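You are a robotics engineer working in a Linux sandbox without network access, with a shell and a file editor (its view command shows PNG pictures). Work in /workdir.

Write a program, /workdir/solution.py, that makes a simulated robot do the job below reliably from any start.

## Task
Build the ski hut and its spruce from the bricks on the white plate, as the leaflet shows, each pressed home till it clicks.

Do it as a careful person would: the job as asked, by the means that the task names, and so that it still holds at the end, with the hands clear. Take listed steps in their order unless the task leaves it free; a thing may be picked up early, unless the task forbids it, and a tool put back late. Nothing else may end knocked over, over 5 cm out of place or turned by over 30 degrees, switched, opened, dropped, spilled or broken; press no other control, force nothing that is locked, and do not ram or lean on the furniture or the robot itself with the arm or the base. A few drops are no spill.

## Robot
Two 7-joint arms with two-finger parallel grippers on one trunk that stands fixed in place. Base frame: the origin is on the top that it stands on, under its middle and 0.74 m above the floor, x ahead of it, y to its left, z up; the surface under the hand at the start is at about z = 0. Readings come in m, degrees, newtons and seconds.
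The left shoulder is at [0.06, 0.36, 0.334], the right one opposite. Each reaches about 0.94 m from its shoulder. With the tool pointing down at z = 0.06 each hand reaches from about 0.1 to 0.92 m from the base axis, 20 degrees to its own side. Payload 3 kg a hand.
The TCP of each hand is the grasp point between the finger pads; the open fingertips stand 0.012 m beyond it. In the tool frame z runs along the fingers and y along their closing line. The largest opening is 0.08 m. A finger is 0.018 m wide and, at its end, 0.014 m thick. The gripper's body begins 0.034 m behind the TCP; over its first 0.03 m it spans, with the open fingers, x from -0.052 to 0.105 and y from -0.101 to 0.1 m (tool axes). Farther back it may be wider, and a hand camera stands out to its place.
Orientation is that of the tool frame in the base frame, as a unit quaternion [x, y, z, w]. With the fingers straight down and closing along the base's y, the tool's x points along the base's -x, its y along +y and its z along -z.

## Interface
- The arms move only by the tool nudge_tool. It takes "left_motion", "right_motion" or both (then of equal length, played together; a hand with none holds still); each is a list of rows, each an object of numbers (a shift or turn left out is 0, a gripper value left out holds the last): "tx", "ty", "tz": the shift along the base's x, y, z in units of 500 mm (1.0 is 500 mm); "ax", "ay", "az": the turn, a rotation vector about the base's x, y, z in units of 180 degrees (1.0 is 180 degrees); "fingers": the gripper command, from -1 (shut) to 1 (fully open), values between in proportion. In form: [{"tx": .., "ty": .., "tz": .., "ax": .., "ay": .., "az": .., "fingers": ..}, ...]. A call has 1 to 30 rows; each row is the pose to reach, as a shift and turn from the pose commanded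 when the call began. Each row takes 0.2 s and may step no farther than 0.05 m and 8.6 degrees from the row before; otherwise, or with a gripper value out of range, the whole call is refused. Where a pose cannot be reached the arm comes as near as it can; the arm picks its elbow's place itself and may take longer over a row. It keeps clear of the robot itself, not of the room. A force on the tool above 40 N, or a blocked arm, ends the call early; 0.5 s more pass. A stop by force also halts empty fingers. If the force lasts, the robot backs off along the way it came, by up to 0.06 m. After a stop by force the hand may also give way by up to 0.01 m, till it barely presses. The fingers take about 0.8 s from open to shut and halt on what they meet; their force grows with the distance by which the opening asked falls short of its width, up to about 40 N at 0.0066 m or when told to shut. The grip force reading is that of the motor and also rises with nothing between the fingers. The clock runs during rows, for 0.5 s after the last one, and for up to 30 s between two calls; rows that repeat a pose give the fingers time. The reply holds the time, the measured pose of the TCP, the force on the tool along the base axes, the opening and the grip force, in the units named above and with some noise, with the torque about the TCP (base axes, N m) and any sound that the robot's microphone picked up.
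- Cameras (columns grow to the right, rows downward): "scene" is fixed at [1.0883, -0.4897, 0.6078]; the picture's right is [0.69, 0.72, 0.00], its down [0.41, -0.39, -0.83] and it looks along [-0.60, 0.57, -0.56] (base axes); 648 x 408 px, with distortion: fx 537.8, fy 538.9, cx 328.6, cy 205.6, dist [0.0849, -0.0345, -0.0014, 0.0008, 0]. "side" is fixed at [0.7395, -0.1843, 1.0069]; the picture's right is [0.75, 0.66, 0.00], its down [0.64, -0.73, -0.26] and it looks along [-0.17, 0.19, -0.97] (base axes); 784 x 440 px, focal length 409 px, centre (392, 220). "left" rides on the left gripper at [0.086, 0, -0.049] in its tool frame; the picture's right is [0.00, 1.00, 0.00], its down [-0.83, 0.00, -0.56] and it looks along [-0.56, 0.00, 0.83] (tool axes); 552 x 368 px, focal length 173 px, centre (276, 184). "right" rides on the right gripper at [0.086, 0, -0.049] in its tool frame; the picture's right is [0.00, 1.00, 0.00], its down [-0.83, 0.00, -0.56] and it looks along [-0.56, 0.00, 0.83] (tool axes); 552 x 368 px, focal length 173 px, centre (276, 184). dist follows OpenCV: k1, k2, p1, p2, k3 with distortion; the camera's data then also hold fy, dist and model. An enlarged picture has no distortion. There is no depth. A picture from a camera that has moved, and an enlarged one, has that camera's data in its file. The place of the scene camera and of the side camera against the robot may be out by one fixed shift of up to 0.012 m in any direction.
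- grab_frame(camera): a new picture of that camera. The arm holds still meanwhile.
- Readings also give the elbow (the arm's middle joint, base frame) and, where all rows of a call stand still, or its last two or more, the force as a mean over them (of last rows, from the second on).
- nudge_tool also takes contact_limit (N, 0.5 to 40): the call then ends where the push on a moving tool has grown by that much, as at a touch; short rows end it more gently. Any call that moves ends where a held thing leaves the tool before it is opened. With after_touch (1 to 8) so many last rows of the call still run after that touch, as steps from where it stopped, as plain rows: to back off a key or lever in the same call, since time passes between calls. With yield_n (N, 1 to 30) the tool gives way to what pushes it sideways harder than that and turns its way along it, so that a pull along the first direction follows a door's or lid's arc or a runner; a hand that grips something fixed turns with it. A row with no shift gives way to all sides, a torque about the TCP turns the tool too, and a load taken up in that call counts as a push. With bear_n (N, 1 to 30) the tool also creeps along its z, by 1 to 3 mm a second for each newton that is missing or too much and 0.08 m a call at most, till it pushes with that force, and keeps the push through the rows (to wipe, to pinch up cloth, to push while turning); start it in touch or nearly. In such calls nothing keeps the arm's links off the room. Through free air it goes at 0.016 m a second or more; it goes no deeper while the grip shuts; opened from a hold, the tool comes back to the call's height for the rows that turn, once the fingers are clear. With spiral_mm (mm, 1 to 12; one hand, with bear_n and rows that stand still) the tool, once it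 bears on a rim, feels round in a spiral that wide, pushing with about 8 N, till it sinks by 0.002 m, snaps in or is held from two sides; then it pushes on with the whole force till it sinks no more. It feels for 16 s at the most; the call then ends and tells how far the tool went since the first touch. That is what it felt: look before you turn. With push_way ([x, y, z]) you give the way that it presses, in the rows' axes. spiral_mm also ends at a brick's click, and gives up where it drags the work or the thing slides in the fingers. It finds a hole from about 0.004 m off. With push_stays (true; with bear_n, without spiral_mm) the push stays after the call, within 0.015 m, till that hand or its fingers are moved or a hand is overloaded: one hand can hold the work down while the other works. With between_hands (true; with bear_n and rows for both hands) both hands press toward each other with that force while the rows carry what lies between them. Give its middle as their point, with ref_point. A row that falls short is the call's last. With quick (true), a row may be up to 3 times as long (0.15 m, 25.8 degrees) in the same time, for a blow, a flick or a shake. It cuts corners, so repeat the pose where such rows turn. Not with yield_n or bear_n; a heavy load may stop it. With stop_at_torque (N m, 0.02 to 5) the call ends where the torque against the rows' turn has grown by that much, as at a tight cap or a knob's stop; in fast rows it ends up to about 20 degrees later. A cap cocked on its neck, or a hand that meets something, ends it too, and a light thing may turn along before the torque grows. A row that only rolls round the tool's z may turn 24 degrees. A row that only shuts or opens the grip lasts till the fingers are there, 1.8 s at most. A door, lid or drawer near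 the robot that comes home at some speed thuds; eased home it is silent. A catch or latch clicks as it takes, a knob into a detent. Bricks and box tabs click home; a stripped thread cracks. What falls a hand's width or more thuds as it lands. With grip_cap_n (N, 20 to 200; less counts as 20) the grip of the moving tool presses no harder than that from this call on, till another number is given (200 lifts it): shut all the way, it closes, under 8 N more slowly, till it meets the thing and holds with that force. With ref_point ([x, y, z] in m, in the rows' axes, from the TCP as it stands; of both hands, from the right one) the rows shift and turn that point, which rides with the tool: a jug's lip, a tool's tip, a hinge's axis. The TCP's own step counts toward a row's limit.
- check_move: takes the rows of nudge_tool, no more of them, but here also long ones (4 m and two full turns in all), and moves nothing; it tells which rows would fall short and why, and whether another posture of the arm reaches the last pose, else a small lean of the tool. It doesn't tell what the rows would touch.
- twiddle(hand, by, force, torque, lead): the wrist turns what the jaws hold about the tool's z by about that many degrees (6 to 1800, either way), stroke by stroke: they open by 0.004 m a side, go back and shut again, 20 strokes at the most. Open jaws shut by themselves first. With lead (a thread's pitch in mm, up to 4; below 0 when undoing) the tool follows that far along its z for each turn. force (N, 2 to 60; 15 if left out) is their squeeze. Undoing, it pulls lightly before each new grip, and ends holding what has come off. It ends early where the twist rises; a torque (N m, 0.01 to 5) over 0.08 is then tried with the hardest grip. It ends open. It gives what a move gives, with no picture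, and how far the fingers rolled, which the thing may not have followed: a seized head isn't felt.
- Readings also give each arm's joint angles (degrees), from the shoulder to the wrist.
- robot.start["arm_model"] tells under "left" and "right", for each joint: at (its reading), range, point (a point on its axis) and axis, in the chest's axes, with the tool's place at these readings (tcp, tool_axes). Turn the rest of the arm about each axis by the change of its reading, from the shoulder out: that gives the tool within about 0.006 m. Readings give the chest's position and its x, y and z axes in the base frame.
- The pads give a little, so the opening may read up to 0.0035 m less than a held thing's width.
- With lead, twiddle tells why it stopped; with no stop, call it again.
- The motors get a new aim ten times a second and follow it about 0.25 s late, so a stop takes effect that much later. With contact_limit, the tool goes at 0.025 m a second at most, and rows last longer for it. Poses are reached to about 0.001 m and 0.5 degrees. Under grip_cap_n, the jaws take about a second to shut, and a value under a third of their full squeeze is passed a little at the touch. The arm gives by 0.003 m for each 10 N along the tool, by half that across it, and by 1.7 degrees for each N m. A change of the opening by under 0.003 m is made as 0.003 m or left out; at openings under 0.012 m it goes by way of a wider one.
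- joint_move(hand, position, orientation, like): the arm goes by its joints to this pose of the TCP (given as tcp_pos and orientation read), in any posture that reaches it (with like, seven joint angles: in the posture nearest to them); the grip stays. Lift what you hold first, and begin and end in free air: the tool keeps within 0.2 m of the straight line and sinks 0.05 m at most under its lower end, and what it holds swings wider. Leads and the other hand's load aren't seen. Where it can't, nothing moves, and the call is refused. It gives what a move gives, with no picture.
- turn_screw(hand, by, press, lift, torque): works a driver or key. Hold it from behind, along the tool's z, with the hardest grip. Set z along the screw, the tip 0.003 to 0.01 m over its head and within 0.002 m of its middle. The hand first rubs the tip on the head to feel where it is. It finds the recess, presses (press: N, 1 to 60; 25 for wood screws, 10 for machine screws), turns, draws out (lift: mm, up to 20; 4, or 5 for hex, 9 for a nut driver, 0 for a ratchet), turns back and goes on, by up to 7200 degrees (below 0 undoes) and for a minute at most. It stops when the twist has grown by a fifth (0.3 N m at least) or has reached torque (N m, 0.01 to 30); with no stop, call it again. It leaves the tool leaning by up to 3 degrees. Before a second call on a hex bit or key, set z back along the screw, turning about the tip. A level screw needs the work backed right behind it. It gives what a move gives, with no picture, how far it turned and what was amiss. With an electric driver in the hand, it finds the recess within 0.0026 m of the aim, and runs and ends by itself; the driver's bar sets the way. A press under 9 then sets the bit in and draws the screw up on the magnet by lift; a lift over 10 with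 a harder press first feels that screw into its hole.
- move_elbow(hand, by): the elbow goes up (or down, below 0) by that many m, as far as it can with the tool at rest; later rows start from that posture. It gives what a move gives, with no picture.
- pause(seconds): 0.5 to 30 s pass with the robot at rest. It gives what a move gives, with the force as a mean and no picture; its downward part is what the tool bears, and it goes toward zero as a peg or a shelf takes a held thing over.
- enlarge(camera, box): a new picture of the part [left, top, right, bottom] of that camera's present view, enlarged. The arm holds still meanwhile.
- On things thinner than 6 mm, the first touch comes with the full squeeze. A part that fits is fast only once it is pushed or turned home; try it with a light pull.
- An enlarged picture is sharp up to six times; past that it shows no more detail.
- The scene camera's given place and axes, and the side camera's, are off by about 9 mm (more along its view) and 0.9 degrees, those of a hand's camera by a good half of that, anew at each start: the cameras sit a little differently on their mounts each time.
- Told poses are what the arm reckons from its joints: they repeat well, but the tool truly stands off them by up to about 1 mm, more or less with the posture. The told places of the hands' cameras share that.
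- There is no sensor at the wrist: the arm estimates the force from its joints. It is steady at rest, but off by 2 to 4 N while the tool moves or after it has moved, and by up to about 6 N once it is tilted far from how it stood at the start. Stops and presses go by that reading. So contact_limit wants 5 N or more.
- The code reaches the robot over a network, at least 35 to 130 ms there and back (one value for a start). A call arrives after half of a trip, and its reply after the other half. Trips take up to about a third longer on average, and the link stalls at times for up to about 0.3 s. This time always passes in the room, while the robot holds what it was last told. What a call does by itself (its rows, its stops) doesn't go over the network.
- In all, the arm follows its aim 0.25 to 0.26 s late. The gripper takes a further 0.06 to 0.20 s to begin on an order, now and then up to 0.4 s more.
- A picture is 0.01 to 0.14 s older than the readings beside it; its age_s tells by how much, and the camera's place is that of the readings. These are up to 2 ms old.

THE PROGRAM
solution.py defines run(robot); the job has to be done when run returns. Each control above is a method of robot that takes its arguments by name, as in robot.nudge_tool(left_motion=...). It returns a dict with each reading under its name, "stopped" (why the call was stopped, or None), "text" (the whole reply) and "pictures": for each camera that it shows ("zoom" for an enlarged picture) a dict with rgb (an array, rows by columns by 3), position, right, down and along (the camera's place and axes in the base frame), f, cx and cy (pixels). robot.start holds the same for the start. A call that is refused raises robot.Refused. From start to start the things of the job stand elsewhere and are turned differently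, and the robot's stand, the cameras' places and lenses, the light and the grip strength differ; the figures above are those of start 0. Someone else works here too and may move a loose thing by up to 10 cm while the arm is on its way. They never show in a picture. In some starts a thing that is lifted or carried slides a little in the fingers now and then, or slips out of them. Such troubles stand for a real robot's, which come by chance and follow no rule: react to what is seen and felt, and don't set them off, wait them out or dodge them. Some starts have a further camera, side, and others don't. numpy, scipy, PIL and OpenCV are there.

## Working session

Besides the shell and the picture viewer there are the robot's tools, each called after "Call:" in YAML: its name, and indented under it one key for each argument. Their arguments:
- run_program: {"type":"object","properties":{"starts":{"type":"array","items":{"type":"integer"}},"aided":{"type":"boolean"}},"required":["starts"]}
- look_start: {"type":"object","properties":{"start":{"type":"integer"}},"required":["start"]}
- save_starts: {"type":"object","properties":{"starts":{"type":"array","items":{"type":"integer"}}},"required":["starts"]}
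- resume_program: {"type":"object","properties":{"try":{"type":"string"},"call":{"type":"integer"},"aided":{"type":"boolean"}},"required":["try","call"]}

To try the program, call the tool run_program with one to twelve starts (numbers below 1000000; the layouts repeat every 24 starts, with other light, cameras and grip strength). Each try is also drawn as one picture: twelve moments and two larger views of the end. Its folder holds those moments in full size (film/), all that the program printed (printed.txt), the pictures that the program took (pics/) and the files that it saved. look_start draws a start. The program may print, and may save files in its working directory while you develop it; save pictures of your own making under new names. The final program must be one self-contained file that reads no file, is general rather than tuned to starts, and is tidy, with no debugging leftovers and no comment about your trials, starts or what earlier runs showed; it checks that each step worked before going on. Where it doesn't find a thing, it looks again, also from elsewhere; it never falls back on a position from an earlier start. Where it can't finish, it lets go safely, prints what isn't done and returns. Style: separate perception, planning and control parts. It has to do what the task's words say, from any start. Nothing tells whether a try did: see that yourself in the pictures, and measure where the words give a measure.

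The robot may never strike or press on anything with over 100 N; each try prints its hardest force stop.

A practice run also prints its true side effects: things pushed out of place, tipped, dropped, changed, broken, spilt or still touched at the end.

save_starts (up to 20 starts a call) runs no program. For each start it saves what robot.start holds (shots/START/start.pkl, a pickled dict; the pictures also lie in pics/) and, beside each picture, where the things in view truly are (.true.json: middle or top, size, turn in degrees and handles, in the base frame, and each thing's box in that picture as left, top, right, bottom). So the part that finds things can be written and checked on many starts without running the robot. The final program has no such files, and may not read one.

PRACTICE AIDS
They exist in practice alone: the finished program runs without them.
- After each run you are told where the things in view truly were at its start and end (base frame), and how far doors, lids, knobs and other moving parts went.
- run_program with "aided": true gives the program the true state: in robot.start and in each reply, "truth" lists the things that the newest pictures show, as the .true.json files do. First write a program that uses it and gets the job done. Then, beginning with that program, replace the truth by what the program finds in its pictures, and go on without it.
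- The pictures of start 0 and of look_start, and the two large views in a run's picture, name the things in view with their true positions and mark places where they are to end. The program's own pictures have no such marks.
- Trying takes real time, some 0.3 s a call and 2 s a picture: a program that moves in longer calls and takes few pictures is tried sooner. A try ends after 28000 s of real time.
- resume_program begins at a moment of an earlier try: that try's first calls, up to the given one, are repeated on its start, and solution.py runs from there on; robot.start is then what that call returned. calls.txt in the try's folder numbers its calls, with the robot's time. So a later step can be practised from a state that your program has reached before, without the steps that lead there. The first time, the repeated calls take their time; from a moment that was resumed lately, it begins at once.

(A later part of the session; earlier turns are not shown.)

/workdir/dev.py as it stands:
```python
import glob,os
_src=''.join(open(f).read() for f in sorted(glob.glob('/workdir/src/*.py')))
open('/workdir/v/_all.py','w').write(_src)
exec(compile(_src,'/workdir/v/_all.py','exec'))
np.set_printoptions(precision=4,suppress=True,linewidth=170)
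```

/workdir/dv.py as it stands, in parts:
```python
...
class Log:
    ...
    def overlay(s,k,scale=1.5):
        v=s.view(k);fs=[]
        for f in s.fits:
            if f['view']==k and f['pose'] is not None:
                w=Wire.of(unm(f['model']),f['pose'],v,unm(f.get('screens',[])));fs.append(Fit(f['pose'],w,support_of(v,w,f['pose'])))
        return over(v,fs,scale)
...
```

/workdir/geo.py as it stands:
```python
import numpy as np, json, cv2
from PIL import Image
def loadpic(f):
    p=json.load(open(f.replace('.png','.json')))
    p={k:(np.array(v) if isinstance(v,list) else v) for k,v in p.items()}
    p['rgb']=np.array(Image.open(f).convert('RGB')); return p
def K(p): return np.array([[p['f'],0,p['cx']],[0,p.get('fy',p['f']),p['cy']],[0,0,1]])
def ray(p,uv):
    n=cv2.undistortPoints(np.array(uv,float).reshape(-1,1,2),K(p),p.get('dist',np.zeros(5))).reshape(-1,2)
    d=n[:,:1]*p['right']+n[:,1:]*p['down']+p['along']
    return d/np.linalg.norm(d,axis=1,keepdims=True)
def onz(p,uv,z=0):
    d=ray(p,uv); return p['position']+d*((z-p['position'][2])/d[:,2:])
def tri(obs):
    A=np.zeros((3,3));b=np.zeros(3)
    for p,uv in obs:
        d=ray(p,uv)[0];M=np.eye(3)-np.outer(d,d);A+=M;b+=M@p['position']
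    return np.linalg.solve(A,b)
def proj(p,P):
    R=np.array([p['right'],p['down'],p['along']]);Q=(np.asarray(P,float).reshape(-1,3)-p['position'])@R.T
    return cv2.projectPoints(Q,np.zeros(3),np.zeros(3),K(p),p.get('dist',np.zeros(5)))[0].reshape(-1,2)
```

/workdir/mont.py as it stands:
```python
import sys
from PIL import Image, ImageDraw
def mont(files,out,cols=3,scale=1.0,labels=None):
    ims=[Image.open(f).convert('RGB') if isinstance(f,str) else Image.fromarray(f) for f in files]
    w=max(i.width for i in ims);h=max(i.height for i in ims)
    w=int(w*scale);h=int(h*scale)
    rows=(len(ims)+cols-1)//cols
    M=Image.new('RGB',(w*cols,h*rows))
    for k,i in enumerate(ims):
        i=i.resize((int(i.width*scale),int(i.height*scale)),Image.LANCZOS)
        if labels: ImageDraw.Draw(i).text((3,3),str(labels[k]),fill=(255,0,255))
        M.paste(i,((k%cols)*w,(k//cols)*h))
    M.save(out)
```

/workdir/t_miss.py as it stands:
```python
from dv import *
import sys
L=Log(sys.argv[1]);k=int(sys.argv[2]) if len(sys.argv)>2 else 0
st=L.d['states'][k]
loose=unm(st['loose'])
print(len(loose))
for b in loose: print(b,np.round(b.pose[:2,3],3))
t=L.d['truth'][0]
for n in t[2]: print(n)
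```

```bash
cd /workdir && python t_miss.py 016_start4; grep -n "HINDERED\|PLAN\|!!" runs/016_start4/notes.txt | cut -c1-200 | tail -60
```

```text
16
red slope [ 0.363 -0.15 ]
red slope [0.752 0.027]
brown round [0.831 0.004]
white flat 2x2 [ 0.623 -0.053]
white flat 2x2 [ 0.867 -0.119]
red slope [0.243 0.118]
green slope [0.338 0.171]
green slope [0.178 0.254]
yellow 2x2 [ 0.237 -0.037]
brown 2x4 [ 0.77  -0.182]
brown 2x2 [0.735 0.172]
brown 2x4 [0.36  0.068]
green 2x4 [0.448 0.071]
brown 2x4 [0.798 0.177]
green 2x2 [0.158 0.019]
red slope [ 0.058 -0.081]
('white base plate', [0.482, -0.052, 0.005], 79.0, 0)
('brown two-by-four brick', [0.801, 0.188, 0.012], 86.0, 0)
('brown two-by-two brick', [0.737, 0.183, 0.012], -131.0, 0)
('yellow two-by-two brick', [0.234, -0.035, 0.012], -28.0, 0)
('brown two-by-four brick', [0.357, 0.072, 0.012], -127.0, 0)
('brown two-by-four brick', [0.772, -0.178, 0.012], -100.0, 0)
('red two-by-two sloped brick', [0.362, -0.148, 0.012], -154.0, 0)
('red two-by-two sloped brick', [0.051, -0.081, 0.012], 16.0, 0)
('red two-by-two sloped brick', [0.236, 0.123, 0.012], -71.0, 0)
('red two-by-two sloped brick', [0.754, 0.034, 0.012], 141.0, 0)
('grey two-by-two brick', [0.863, -0.114, 0.012], -142.0, 0)
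('white two-by-two building plate', [0.623, -0.049, 0.005], -100.0, 0)
('brown round brick', [0.834, 0.01, 0.012], -32.0, 0)
('green two-by-four brick', [0.445, 0.076, 0.012], -5.0, 0)
('green two-by-two sloped brick', [0.332, 0.178, 0.012], -40.0, 0)
('green two-by-two sloped brick', [0.167, 0.262, 0.012], -131.0, 0)
142: 165.9 v113 PLAN brown 2x4 [0.36  0.068] left seat 0 grasp (0.00 -0.00 19.60 | 180.00 0.00 -0.00)   room 17 3 cpu 0.3
145: 170.0 v115 HINDERED the brown 2x4 isn't where it was
208: 236.7 v174 PLAN brown 2x4 [ 0.77  -0.182] right seat 0 grasp (-0.00 0.00 19.60 | 180.00 0.00 180.00)   room 245 3 cpu 0.4
240: 270.3 v181 !! nudge_tool None ['heard: click']
309: 340.6 v239 PLAN yellow 2x2 [ 0.237 -0.037] right seat 2 grasp (0.00 0.00 19.60 | 180.00 0.00 90.00)   room 67 3 cpu 0.6
330: 369.3 v244 !! nudge_tool None ['heard: click']
404: 443.4 v307 PLAN brown 2x2 [0.735 0.172] left relay to [0.6  0.03] grasp (-0.00 -1.50 21.21 | 180.00 -12.00 90.00)   room 6 24 cpu 0.3
408: 455.2 v309 HINDERED the brown 2x2 isn't where it was
467: 520.4 v364 PLAN brown 2x2 [0.736 0.182] left relay to [0.6  0.03] grasp (-0.00 -2.93 22.22 | 180.00 -24.00 90.00)   room 4 25 cpu 0.4
475: 537.4 v368 PLAN brown 2x2 [0.599 0.029] left seat 1 grasp (0.00 -0.00 26.70 | 180.00 0.00 -0.00) hover  room 35 0 cpu 0.2
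501: 560.9 v374 !! nudge_tool None ['heard: click']
562: 629.4 v429 PLAN brown 2x4 [0.798 0.177] left seat 4 grasp (0.00 -0.00 19.60 | 180.00 0.00 -0.00)   room 34 3 cpu 0.8
605: 671.5 v437 !! nudge_tool None ['heard: click']
678: 744.8 v504 PLAN brown 2x4 [0.299 0.078] left seat 3 grasp (-0.00 -0.00 19.60 | -180.00 0.00 -90.00)   room 23 7 cpu 0.3
690: 762.3 v508 HINDERED the plate isn't where it was
750: 837.1 v563 PLAN brown 2x4 [ 0.478 -0.181] left seat 3 grasp (0.00 1.50 21.21 | -180.00 -12.00 -90.00)   room 12 7 cpu 0.3
766: 853.8 v571 HINDERED the plate isn't where it was
837: 933.0 v637 PLAN brown 2x4 [ 0.478 -0.18 ] right seat 3 grasp (0.00 0.00 19.60 | 180.00 0.00 90.00)   room 36 7 cpu 0.4
872: 968.2 v645 !! nudge_tool None ['heard: click']
948:1047.8 v710 PLAN red slope [0.243 0.118] right seat 5 grasp (-6.00 -0.00 19.60 | 180.00 0.00 -0.00)   room 37 3 cpu 0.5
969:1072.8 v715 !! nudge_tool None ['heard: click']
1038:1146.6 v773 PLAN red slope [ 0.363 -0.15 ] left seat 6 grasp (-6.00 -0.00 19.60 | 180.00 0.00 -0.00)   room 26 3 cpu 0.2
1060:1180.6 v778 !! nudge_tool None ['heard: click']
1129:1249.6 v836 PLAN red slope [0.752 0.027] left seat 8 grasp (-6.00 -0.00 26.70 | 180.00 0.00 -0.00) hover  room 45 0 cpu 0.2
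1162:1289.2 v842 !! nudge_tool None ['heard: click']
1231:1361.2 v905 PLAN red slope [ 0.058 -0.081] left relay to [ 0.36 -0.06] grasp (-1.87 0.00 22.59 | 180.00 -35.00 180.00)   room 2 39 cpu 0.2
1236:1371.2 v909 HINDERED there is no room round the red slope
1306:1445.2 v971 PLAN red slope [ 0.05 -0.08] left relay to [ 0.38 -0.03] grasp (1.28 0.90 16.56 | 179.82 -40.73 171.93)  askew room 15 35 cpu 5.1
1314:1477.2 v975 PLAN red slope [ 0.377 -0.031] right seat 7 grasp (-6.00 -0.00 26.70 | 180.00 0.00 -0.00) hover  room 15 0 cpu 0.1
1342:1515.5 v981 !! nudge_tool None ['heard: click']
1411:1591.3 v1044 PLAN white flat 2x2 [ 0.623 -0.053] right seat 9 grasp (-0.00 -0.00 13.50 | -180.00 0.00 -90.00)   room 42 3 cpu 0.4
1436:1615.4 v1050 !! nudge_tool None ['heard: click']
1509:1693.5 v1112 HINDERED no way is found to bring the grey 2x2 to its place
1570:1767.1 v1169 HINDERED no way is found to bring the grey 2x2 to its place
1631:1837.7 v1226 HINDERED no way is found to bring the grey 2x2 to its place
1701:1914.5 v1292 HINDERED no way is found to bring the grey 2x2 to its place
1767:1991.5 v1354 HINDERED no way is found to bring the grey 2x2 to its place
1768:1991.5 v1354 HINDERED the grey 2x2 can't be brought home
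```

```bash
cd /workdir && python - <<'E'
from dv import *
L=Log('016_start3')
ims=[L.overlay(k,1) for k in (23,24,36,884)]
cv2.imwrite('v/a.png',cv2.cvtColor(np.vstack([np.hstack(ims[:2]),np.hstack(ims[2:])]),cv2.COLOR_RGB2BGR))
E
sed -n 1,62p runs/016_start4/notes.txt | cut -c1-200
```

```text
  10.3 v-1 travel left [0.62 0.06 0.38] -25 q [20, 32, 12, 65, -4, 104, 6] want [28, 31, 0, 65, 1, 104, 3]
  10.3 v1 locate white base plate 1 (475.15 -48.41 -5.27 | -0.69 0.48 -101.48) q 0.84 (0.83 0.85)
  13.2 v1 travel left [0.25 0.1  0.38] -90 q [34, -35, 22, 141, 0, 87, -39] want [60, -31, 0, 140, -10, 89, -28]
  13.2 v3 locate white base plate 1 (480.10 -45.91 -8.55 | -0.12 0.72 -101.59) q 0.76 (0.78 0.74)
  17.4 v3 travel left [0.4  0.48 0.42] 0 q [-5, -37, -11, 140, -7, 77, -12] want [-19, -36, 0, 140, 0, 76, -19]
  21.1 v3 travel right [ 0.62 -0.06  0.38] 25 q [18, 31, 14, 65, -5, 104, 6] want [28, 31, 0, 65, 1, 104, 3]
  21.1 v5 locate white base plate 1 (484.53 -48.29 -9.42 | -2.25 1.48 -101.93) q 0.66 (0.62 0.69)
  24.7 v5 travel right [ 0.25 -0.1   0.38] 90 q [32, -34, 23, 140, 0, 87, -40] want [60, -31, 0, 140, -10, 89, -28]
  24.7 v7 locate white base plate 1 (480.75 -49.74 -11.57 | 1.53 0.45 -102.49) q 0.56 (0.57 0.54)
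  24.7 v7 leaflet (517.50 235.00 0.00 | 0.00 0.00 0.00) 0.31
  24.7 v7 bins []
  24.7 v7 calibrate 2 (-1.74 0.28 -7.66 | 0.26 -0.31 -0.12) (483.39 -54.03 0.00 | 0.00 0.00 -101.97) misfit 0.12
  30.0 v7 travel right [ 0.466 -0.024  0.09 ] -150 q [30, 21, 9, 132, -7, 28, -166] want [40, 21, 0, 132, 0, 27, -170]
  30.0 v8 locate white base plate 1 (482.00 -52.28 0.64 | 1.91 0.16 -101.78) q 0.40 (0.23 0.58)
  30.0 v8 calibrate 2 (-1.74 0.28 -7.66 | 0.26 -0.31 -0.12) (483.39 -54.03 0.00 | 0.00 0.00 -101.97) misfit 0.12
  33.4 v8 travel right [ 0.455 -0.065  0.09 ] 120 q [44, 17, -7, 138, 5, 25, -87] want [37, 17, 0, 139, 0, 24, -83]
  33.4 v9 locate white base plate 1 (479.69 -48.22 -1.67 | -0.79 1.08 -101.85) q 0.41 (0.36 0.46)
  33.4 v9 calibrate 2 (-1.74 0.28 -7.66 | 0.26 -0.31 -0.12) (483.39 -54.03 0.00 | 0.00 0.00 -101.97) misfit 0.12
  36.5 v9 travel right [ 0.496 -0.076  0.09 ] 30 q [57, 22, -23, 133, 18, 28, -10] want [33, 20, 0, 133, 0, 27, 3]
  36.5 v10 locate white base plate 1 (484.39 -49.69 -1.20 | 0.57 0.62 -101.80) q 0.49 (0.28 0.71)
  36.5 v10 calibrate 2 (-1.74 0.28 -7.66 | 0.26 -0.31 -0.12) (483.39 -54.03 0.00 | 0.00 0.00 -101.97) misfit 0.12
  41.2 v10 travel right [ 0.507 -0.035  0.09 ] -60 q [54, 25, -17, 126, 14, 31, 86] want [36, 24, 0, 127, 0, 30, 96]
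  41.2 v11 locate white base plate 1 (483.03 -53.64 -1.91 | 2.11 -1.22 -101.96) q 0.51 (0.35 0.67)
  41.2 v11 calibrate 3 (-1.62 3.62 -7.95 | 0.69 -0.38 -0.13) (483.53 -54.58 0.00 | 0.00 0.00 -102.17) misfit 1.21
  44.5 v11 travel right [ 0.62 -0.06  0.38] 25 q [32, 31, -6, 65, 4, 104, 1] want [28, 31, 0, 65, 1, 104, 3]
  44.5 v13 identify [ 0.365 -0.148] red slope (363.24 -149.60 0.00 | 0.00 0.00 -154.93) q 0.77 cpu 0.4
  44.5 v14 identify [0.755 0.027] red slope (752.35 27.28 0.00 | 0.00 0.00 140.98) q 0.66 cpu 0.3
  44.5 v15 identify [0.832 0.004] brown round (830.89 3.65 0.00 | 0.00 0.00 58.20) q 0.68 cpu 0.3
  44.5 v16 identify [ 0.622 -0.053] white flat 2x2 (622.61 -53.10 0.00 | 0.00 0.00 79.49) q 0.82 cpu 0.3
  44.5 v17 identify [ 0.862 -0.118] white flat 2x2 (867.03 -119.28 0.00 | 0.00 0.00 38.37) q 0.79 cpu 0.3
  44.5 v18 identify [0.245 0.119] red slope (243.23 118.47 0.00 | 0.00 0.00 -72.22) q 0.71 cpu 0.3
  44.5 v19 identify [0.34  0.169] green slope (338.28 170.63 0.00 | 0.00 0.00 -41.31) q 0.63 cpu 0.3
  44.5 v20 identify [0.182 0.252] green slope (177.55 254.09 0.00 | 0.00 0.00 -132.13) q 0.69 cpu 0.3
  44.5 v21 identify [ 0.242 -0.038] yellow 2x2 (237.26 -36.78 0.00 | 0.00 0.00 60.87) q 0.81 cpu 0.3
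  44.5 v22 identify [ 0.77  -0.183] brown 2x4 (770.39 -182.10 0.00 | 0.00 0.00 80.46) q 0.82 cpu 0.3
  44.5 v23 identify [0.732 0.169] brown 2x2 (735.13 172.35 0.00 | 0.00 0.00 48.81) q 0.68 cpu 0.3
  44.5 v24 identify [0.357 0.062] brown 2x4 (360.32 67.99 0.00 | 0.00 0.00 52.00) q 0.80 cpu 0.3
  44.5 v25 identify [0.797 0.159] brown 2x2 (796.76 161.83 0.00 | 0.00 0.00 86.12) q 0.67 cpu 0.4
  44.5 v26 identify [0.43  0.074] green 2x4 (448.02 71.41 0.00 | 0.00 0.00 174.67) q 0.78 cpu 0.3
  44.5 v27 identify [0.802 0.202] brown 2x4 (797.74 177.11 0.00 | 0.00 0.00 85.99) q 0.57 cpu 0.3
  44.5 v28 identify [0.19  0.424] None  q 0.00 cpu 0.3
  44.5 v29 identify [ 0.48  -0.431] None  q 0.00 cpu 0.3
  44.5 v30 identify [ 0.592 -0.431] None  q 0.00 cpu 0.3
  44.5 v31 identify [0.902 0.264] None  q 0.00 cpu 0.4
  44.5 v32 identify [ 0.457 -0.428] None  q 0.00 cpu 0.4
  44.5 v33 identify [ 0.422 -0.428] None  q 0.00 cpu 0.3
  55.3 v33 travel right [ 0.25 -0.1   0.38] 90 q [52, -31, 7, 140, -7, 88, -32] want [60, -31, 0, 140, -10, 89, -28]
  55.3 v35 identify [0.157 0.021] green 2x2 (157.56 19.15 0.00 | 0.00 0.00 41.21) q 0.76 cpu 0.3
  55.3 v36 identify [ 0.057 -0.082] red slope (57.74 -81.27 0.00 | 0.00 0.00 16.19) q 0.70 cpu 0.3
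  55.3 v37 identify [ 0.402 -0.434] None  q 0.00 cpu 0.3
  55.3 v38 identify [ 0.047 -0.007] None  q 0.00 cpu 0.3
  55.3 v39 identify [ 0.704 -0.437] None  q 0.00 cpu 0.3
  55.3 v40 identify [ 0.582 -0.437] None  q 0.00 cpu 0.3
  55.3 v41 identify [ 0.659 -0.434] None  q 0.00 cpu 0.3
  55.3 v42 identify [ 0.274 -0.429] None  q 0.00 cpu 0.3
  55.3 v43 identify [ 0.682 -0.439] None  q 0.00 cpu 0.3
  61.9 v43 travel right [ 0.4  -0.48  0.42] 0 q [12, -40, -24, 139, -16, 79, -4] want [-19, -36, 0, 140, 0, 76, -19]
  61.9 v43 calibrate 2 (0.12 1.47 -5.08 | -0.56 -0.01 0.03) (479.41 -50.19 0.00 | 0.00 0.00 -101.54) misfit 0.04
  70.4 v43 travel left [ 0.458 -0.07   0.09 ] 120 q [46, 28, 1, 120, -2, 32, -192] want [47, 28, 0, 120, 0, 33, -193]
  70.4 v44 locate white base plate 1 (482.47 -52.06 -1.30 | -0.04 -0.24 -101.38) q 0.91 (0.86 0.97)
  70.4 v44 calibrate 3 (0.38 2.75 -5.72 | -0.64 0.06 -0.24) (481.53 -51.35 0.00 | 0.00 0.00 -101.15) misfit 0.05
  73.8 v44 travel left [ 0.469 -0.029  0.09 ] -150 q [60, 26, -16, 124, 14, 31, -116] want [44, 25, 0, 124, 0, 31, -106]
```

View /workdir/v/a.png

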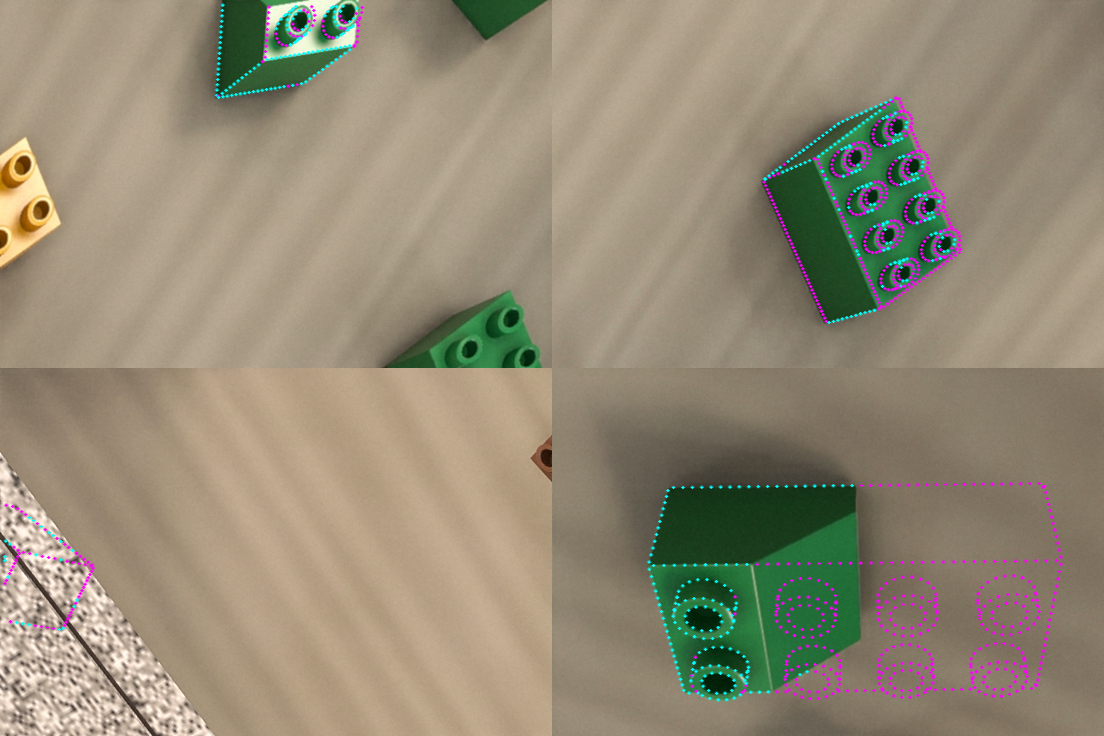

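```bash
cd /workdir && python - <<'E'
from dv import *
L=Log('016_start4')
ims=[L.overlay(k,1.2) for k in (5,7,8,9,10,11)]
cv2.imwrite('v/a.png',cv2.cvtColor(np.vstack([np.hstack(ims[:2]),np.hstack(ims[2:4]),np.hstack(ims[4:])]),cv2.COLOR_RGB2BGR))
E
grep -h "calibrate [3-9]" runs/016_start*/notes.txt | cut -c1-200
```

```text
  37.5 v10 calibrate 3 (3.25 0.74 -3.85 | -0.49 -0.65 0.38) (539.17 54.87 0.00 | 0.00 0.00 -177.76) misfit 0.05
  41.9 v11 calibrate 4 (3.32 0.64 -3.83 | -0.51 -0.64 0.32) (539.21 54.81 0.00 | 0.00 0.00 -177.70) misfit 0.06
  47.3 v12 calibrate 5 (3.34 0.65 -3.82 | -0.51 -0.64 0.31) (539.20 54.78 0.00 | 0.00 0.00 -177.70) misfit 0.07
  71.1 v32 calibrate 3 (-1.11 2.96 5.63 | 0.00 0.41 -0.24) (538.85 55.44 0.00 | 0.00 0.00 -177.76) misfit 0.03
  74.3 v33 calibrate 4 (-1.24 2.61 5.44 | -0.06 0.43 -0.28) (539.10 55.37 0.00 | 0.00 0.00 -177.71) misfit 0.07
  78.9 v34 calibrate 5 (-1.21 2.79 5.42 | -0.03 0.42 -0.25) (539.00 55.36 0.00 | 0.00 0.00 -177.75) misfit 0.09
  83.4 v35 calibrate 6 (-1.20 2.80 5.43 | -0.04 0.42 -0.27) (539.00 55.34 0.00 | 0.00 0.00 -177.74) misfit 0.11
  29.1 v8 calibrate 3 (0.40 3.91 4.30 | 0.15 -0.24 0.21) (552.88 17.98 0.00 | 0.00 0.00 -61.32) misfit 0.05
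  32.5 v9 calibrate 4 (-0.75 3.14 3.95 | -0.01 -0.08 0.20) (552.89 18.75 0.00 | 0.00 0.00 -61.26) misfit 0.11
  35.7 v10 calibrate 5 (-0.87 3.07 3.77 | -0.02 -0.06 0.21) (552.99 18.80 0.00 | 0.00 0.00 -61.24) misfit 0.18
  40.1 v11 calibrate 6 (-0.84 3.03 3.96 | -0.01 -0.06 0.23) (552.94 18.75 0.00 | 0.00 0.00 -61.27) misfit 0.27
  66.2 v32 calibrate 3 (-0.36 -1.47 -1.45 | 0.10 0.59 -0.09) (553.14 18.31 0.00 | 0.00 0.00 -61.34) misfit 0.06
  69.6 v33 calibrate 4 (-1.23 -1.47 -0.98 | 0.10 0.72 -0.15) (553.45 18.62 0.00 | 0.00 0.00 -61.21) misfit 0.15
  74.1 v34 calibrate 5 (-1.59 -1.69 -0.98 | 0.08 0.78 -0.16) (553.65 18.74 0.00 | 0.00 0.00 -61.18) misfit 0.24
  79.7 v35 calibrate 6 (-1.47 -1.67 -1.11 | 0.07 0.76 -0.18) (553.70 18.69 0.00 | 0.00 0.00 -61.16) misfit 0.17
  33.5 v8 calibrate 3 (4.33 -0.38 -7.36 | 0.08 0.06 -0.21) (505.78 13.82 0.00 | 0.00 0.00 -5.43) misfit 0.04
  36.9 v9 calibrate 4 (4.89 -1.08 -7.58 | -0.05 -0.02 -0.14) (506.27 14.06 0.00 | 0.00 0.00 -5.45) misfit 0.11
  40.1 v10 calibrate 5 (4.60 -0.97 -7.61 | -0.04 0.02 -0.13) (506.15 14.19 0.00 | 0.00 0.00 -5.41) misfit 0.15
  45.6 v11 calibrate 6 (4.68 -0.85 -7.56 | -0.03 0.02 -0.13) (506.03 14.23 0.00 | 0.00 0.00 -5.42) misfit 0.16
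  77.1 v43 calibrate 3 (1.54 -1.33 8.62 | -0.14 0.50 0.12) (506.53 14.13 0.00 | 0.00 0.00 -5.66) misfit 0.20
  80.5 v44 calibrate 4 (1.42 -1.60 8.64 | -0.19 0.52 0.09) (506.63 14.05 0.00 | 0.00 0.00 -5.68) misfit 0.20
  84.9 v45 calibrate 5 (1.81 -1.46 8.90 | -0.16 0.45 0.18) (506.38 13.89 0.00 | 0.00 0.00 -5.77) misfit 0.26
  90.3 v46 calibrate 6 (1.79 -1.36 8.94 | -0.16 0.44 0.18) (506.31 13.83 0.00 | 0.00 0.00 -5.79) misfit 0.26
  31.8 v8 calibrate 3 (4.69 1.39 -0.86 | -0.28 0.50 0.50) (605.23 41.74 0.00 | 0.00 0.00 -84.05) misfit 0.03
  35.0 v9 calibrate 4 (4.05 1.08 -1.11 | -0.34 0.58 0.47) (605.19 42.16 0.00 | 0.00 0.00 -83.96) misfit 0.10
  38.4 v10 calibrate 5 (4.09 1.04 -1.13 | -0.34 0.58 0.50) (605.22 42.11 0.00 | 0.00 0.00 -83.96) misfit 0.15
  42.9 v11 calibrate 6 (3.97 0.87 -1.07 | -0.37 0.59 0.58) (605.30 42.06 0.00 | 0.00 0.00 -84.06) misfit 0.19
  67.3 v31 calibrate 3 (3.10 -4.37 5.32 | 0.20 -0.32 -0.05) (604.02 41.59 0.00 | 0.00 0.00 -84.09) misfit 0.07
  70.8 v32 calibrate 4 (2.13 -4.43 5.66 | 0.20 -0.17 -0.09) (604.39 42.02 0.00 | 0.00 0.00 -84.04) misfit 0.12
  75.2 v33 calibrate 5 (1.89 -3.88 5.70 | 0.34 -0.17 0.02) (604.11 42.16 0.00 | 0.00 0.00 -84.11) misfit 0.16
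  79.9 v34 calibrate 6 (1.86 -3.90 5.67 | 0.32 -0.17 0.00) (604.08 42.15 0.00 | 0.00 0.00 -84.08) misfit 0.17
  41.2 v11 calibrate 3 (-1.62 3.62 -7.95 | 0.69 -0.38 -0.13) (483.53 -54.58 0.00 | 0.00 0.00 -102.17) misfit 1.21
  70.4 v44 calibrate 3 (0.38 2.75 -5.72 | -0.64 0.06 -0.24) (481.53 -51.35 0.00 | 0.00 0.00 -101.15) misfit 0.05
  73.8 v45 calibrate 4 (-0.03 2.39 -5.54 | -0.69 0.11 -0.29) (481.79 -51.37 0.00 | 0.00 0.00 -101.15) misfit 0.09
  78.4 v46 calibrate 5 (0.50 2.32 -5.52 | -0.72 0.03 -0.21) (481.68 -51.68 0.00 | 0.00 0.00 -101.23) misfit 0.16
  83.6 v47 calibrate 6 (0.64 2.25 -5.50 | -0.74 0.02 -0.25) (481.80 -51.72 0.00 | 0.00 0.00 -101.20) misfit 0.21
  29.2 v8 calibrate 3 (-0.89 -1.28 4.93 | -0.51 0.09 -0.06) (438.21 74.46 0.00 | 0.00 0.00 -178.07) misfit 0.03
  32.6 v9 calibrate 4 (-1.02 -2.22 4.57 | -0.67 0.12 -0.02) (438.48 75.03 0.00 | 0.00 0.00 -178.08) misfit 0.07
  36.9 v10 calibrate 5 (-0.81 -2.32 4.62 | -0.68 0.10 -0.03) (438.60 74.95 0.00 | 0.00 0.00 -178.08) misfit 0.12
  42.4 v11 calibrate 6 (-0.75 -2.25 4.64 | -0.67 0.10 -0.04) (438.53 74.90 0.00 | 0.00 0.00 -178.06) misfit 0.13
  68.4 v30 calibrate 3 (1.09 0.74 -4.92 | -0.07 -0.14 -0.58) (438.23 75.84 0.00 | 0.00 0.00 -178.05) misfit 0.03
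  72.7 v31 calibrate 4 (1.57 0.19 -5.16 | -0.16 -0.22 -0.61) (438.18 75.47 0.00 | 0.00 0.00 -178.05) misfit 0.05
  77.4 v32 calibrate 5 (1.71 0.21 -5.25 | -0.17 -0.25 -0.60) (438.17 75.41 0.00 | 0.00 0.00 -178.07) misfit 0.11
  83.0 v33 calibrate 6 (1.71 0.27 -5.24 | -0.16 -0.25 -0.59) (438.14 75.38 0.00 | 0.00 0.00 -178.08) misfit 0.10
```

View /workdir/v/a.png

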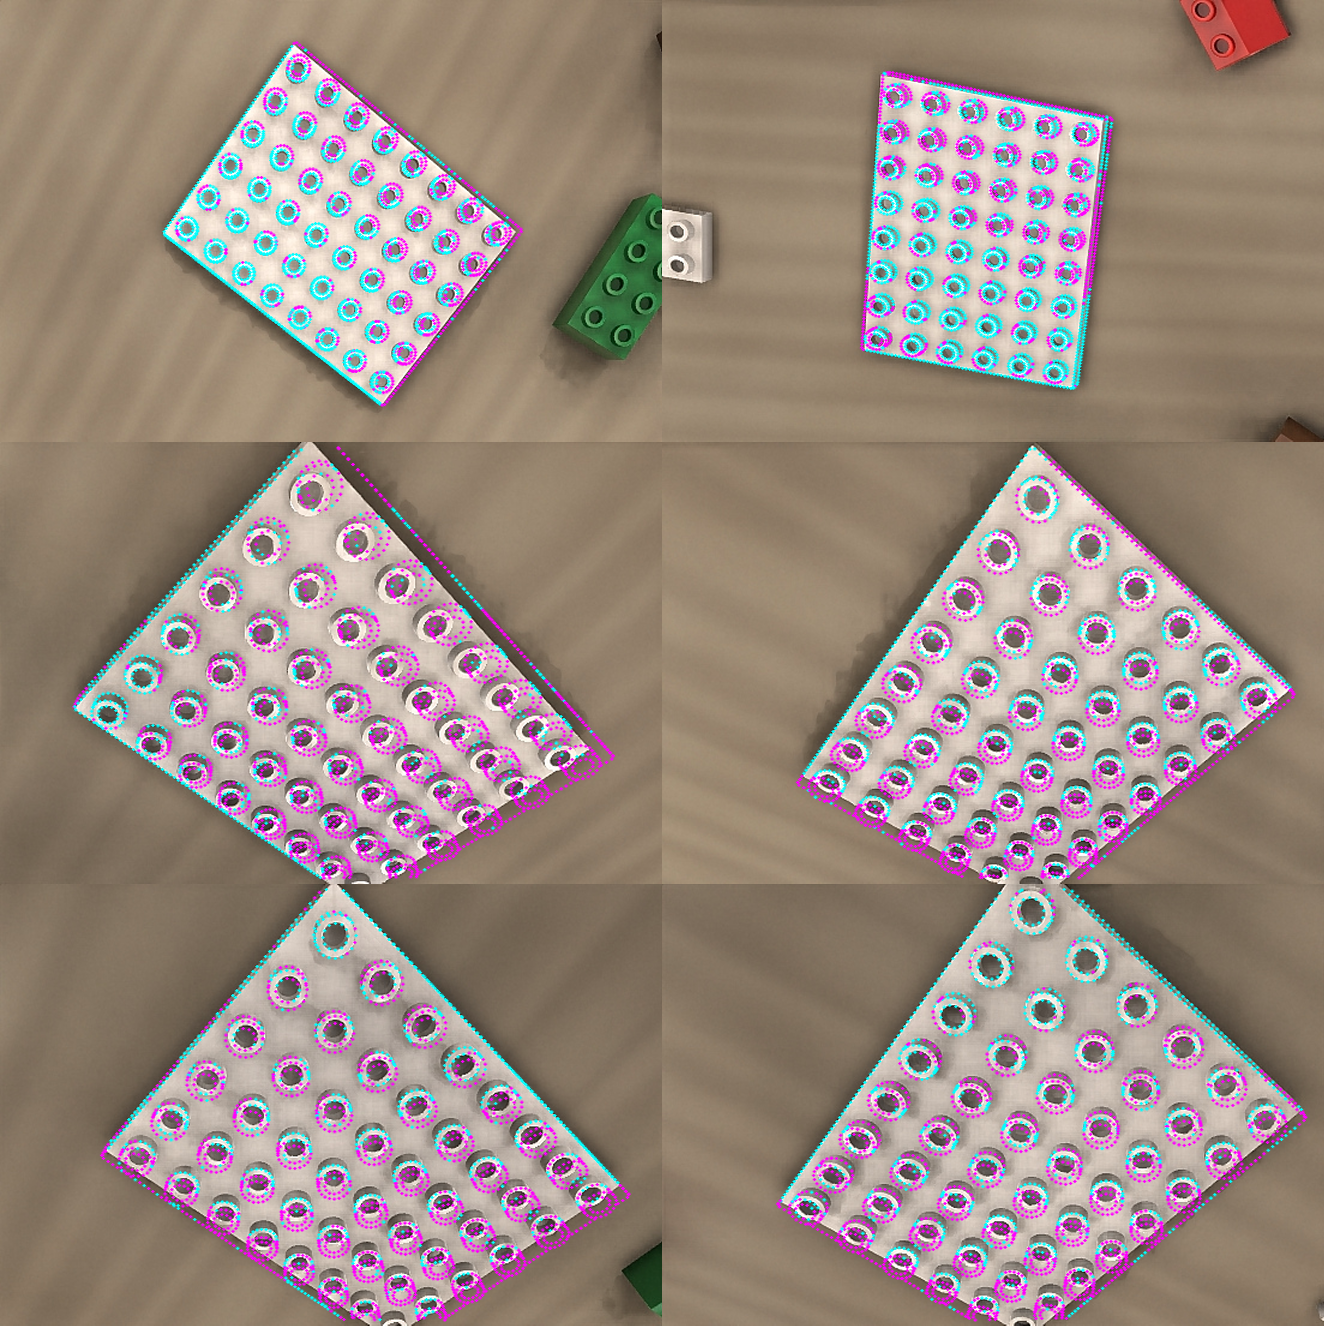

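```bash
cd /workdir && grep -n "HINDERED\|PLAN\|!!" runs/016_start5/notes.txt | cut -c1-220 | head -40; cat runs/016_start5/printed.txt | head -12 | cut -c1-200
```

```text
62:  89.1 v35 PLAN brown 2x4 [ 0.216 -0.001] left seat 0 grasp (0.00 -0.00 19.60 | 180.00 0.00 -0.00)   room 45 3 cpu 0.4
89: 119.7 v41 !! nudge_tool None ['heard: click']
100: 122.7 v43 PLAN yellow 2x2 [ 0.211 -0.093] left seat 2 grasp (0.00 0.00 19.60 | 180.00 0.00 90.00)   room 32 3 cpu 0.3
124: 146.8 v49 !! nudge_tool None ['heard: click']
135: 149.8 v51 PLAN brown 2x2 [0.595 0.113] left seat 1 grasp (0.00 0.00 26.70 | 180.00 0.00 90.00) hover  room 17 0 cpu 0.2
165: 176.5 v58 !! nudge_tool None ['heard: click']
170: 178.5 v59 PLAN brown 2x4 [ 0.656 -0.219] right seat 4 grasp (-0.00 0.00 19.60 | 180.00 0.00 180.00)   room 276 3 cpu 0.6
198: 209.2 v65 !! nudge_tool None ['heard: click']
209: 212.8 v67 PLAN brown 2x4 [ 0.804 -0.01 ] right seat 3 grasp (0.00 2.93 22.22 | -180.00 -24.00 -90.00)   room 63 7 cpu 0.3
236: 241.4 v73 !! nudge_tool None ['heard: click']
247: 244.4 v75 PLAN red slope [ 0.475 -0.044] right seat 6 grasp (-6.00 -0.00 19.60 | 180.00 0.00 -0.00)   room 28 3 cpu 0.4
268: 266.8 v80 !! nudge_tool None ['heard: click']
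279: 269.8 v82 PLAN red slope [0.298 0.049] right seat 5 grasp (-6.00 -0.00 19.60 | 180.00 0.00 -0.00)   room 11 3 cpu 0.2
300: 294.6 v87 !! nudge_tool None ['heard: click']
311: 297.6 v89 PLAN red slope [ 0.413 -0.023] right seat 7 grasp (-6.00 0.00 26.70 | 180.00 0.00 180.00) hover  room 17 0 cpu 0.2
343: 332.8 v95 !! nudge_tool stopped in row 2 (right hand): the force on the tool passed its limit at 40 N (the readings are from after the stop); the commanded pose is now the measured one []
358: 351.6 v96 !! nudge_tool None ['heard: click']
363: 353.6 v97 PLAN red slope [0.551 0.167] left relay to [0.57 0.12] grasp (-2.37 -1.30 14.42 | 179.04 1.22 -114.72)  askew room 13 22 cpu 5.3
372: 382.0 v101 PLAN red slope [0.571 0.126] left seat 8 grasp (-6.00 0.00 26.70 | 180.00 0.00 180.00) hover  room 13 0 cpu 0.1
376: 395.9 v103 !! nudge_tool stopped in row 5 (left hand): the held thing left the tool; the commanded pose is now the measured one []
377: 395.9 v103 HINDERED the left arm was stopped: stopped in row 5 (left hand): the held thing left the tool; the commanded pose is now the measured one
438: 465.7 v159 HINDERED no way is found to bring the red slope to its place
497: 538.1 v214 HINDERED no way is found to bring the red slope to its place
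557: 611.4 v270 HINDERED no way is found to bring the red slope to its place
558: 611.4 v270 HINDERED the red slope can't be brought home
Setback: the left arm was stopped: stopped in row 5 (left hand): the held thing left the tool; the commanded pose is now the measured one.
Setback: no way is found to bring the red slope to its place.
Setback: no way is found to bring the red slope to its place.
Setback: no way is found to bring the red slope to its place.
GIVEN UP the red slope can't be brought home
Not built in: red slope, white flat 2x2, grey 2x2, brown round, green 2x4, green slope, green slope, green 2x2.
real 876 s, cpu 104 s, 271 views
```

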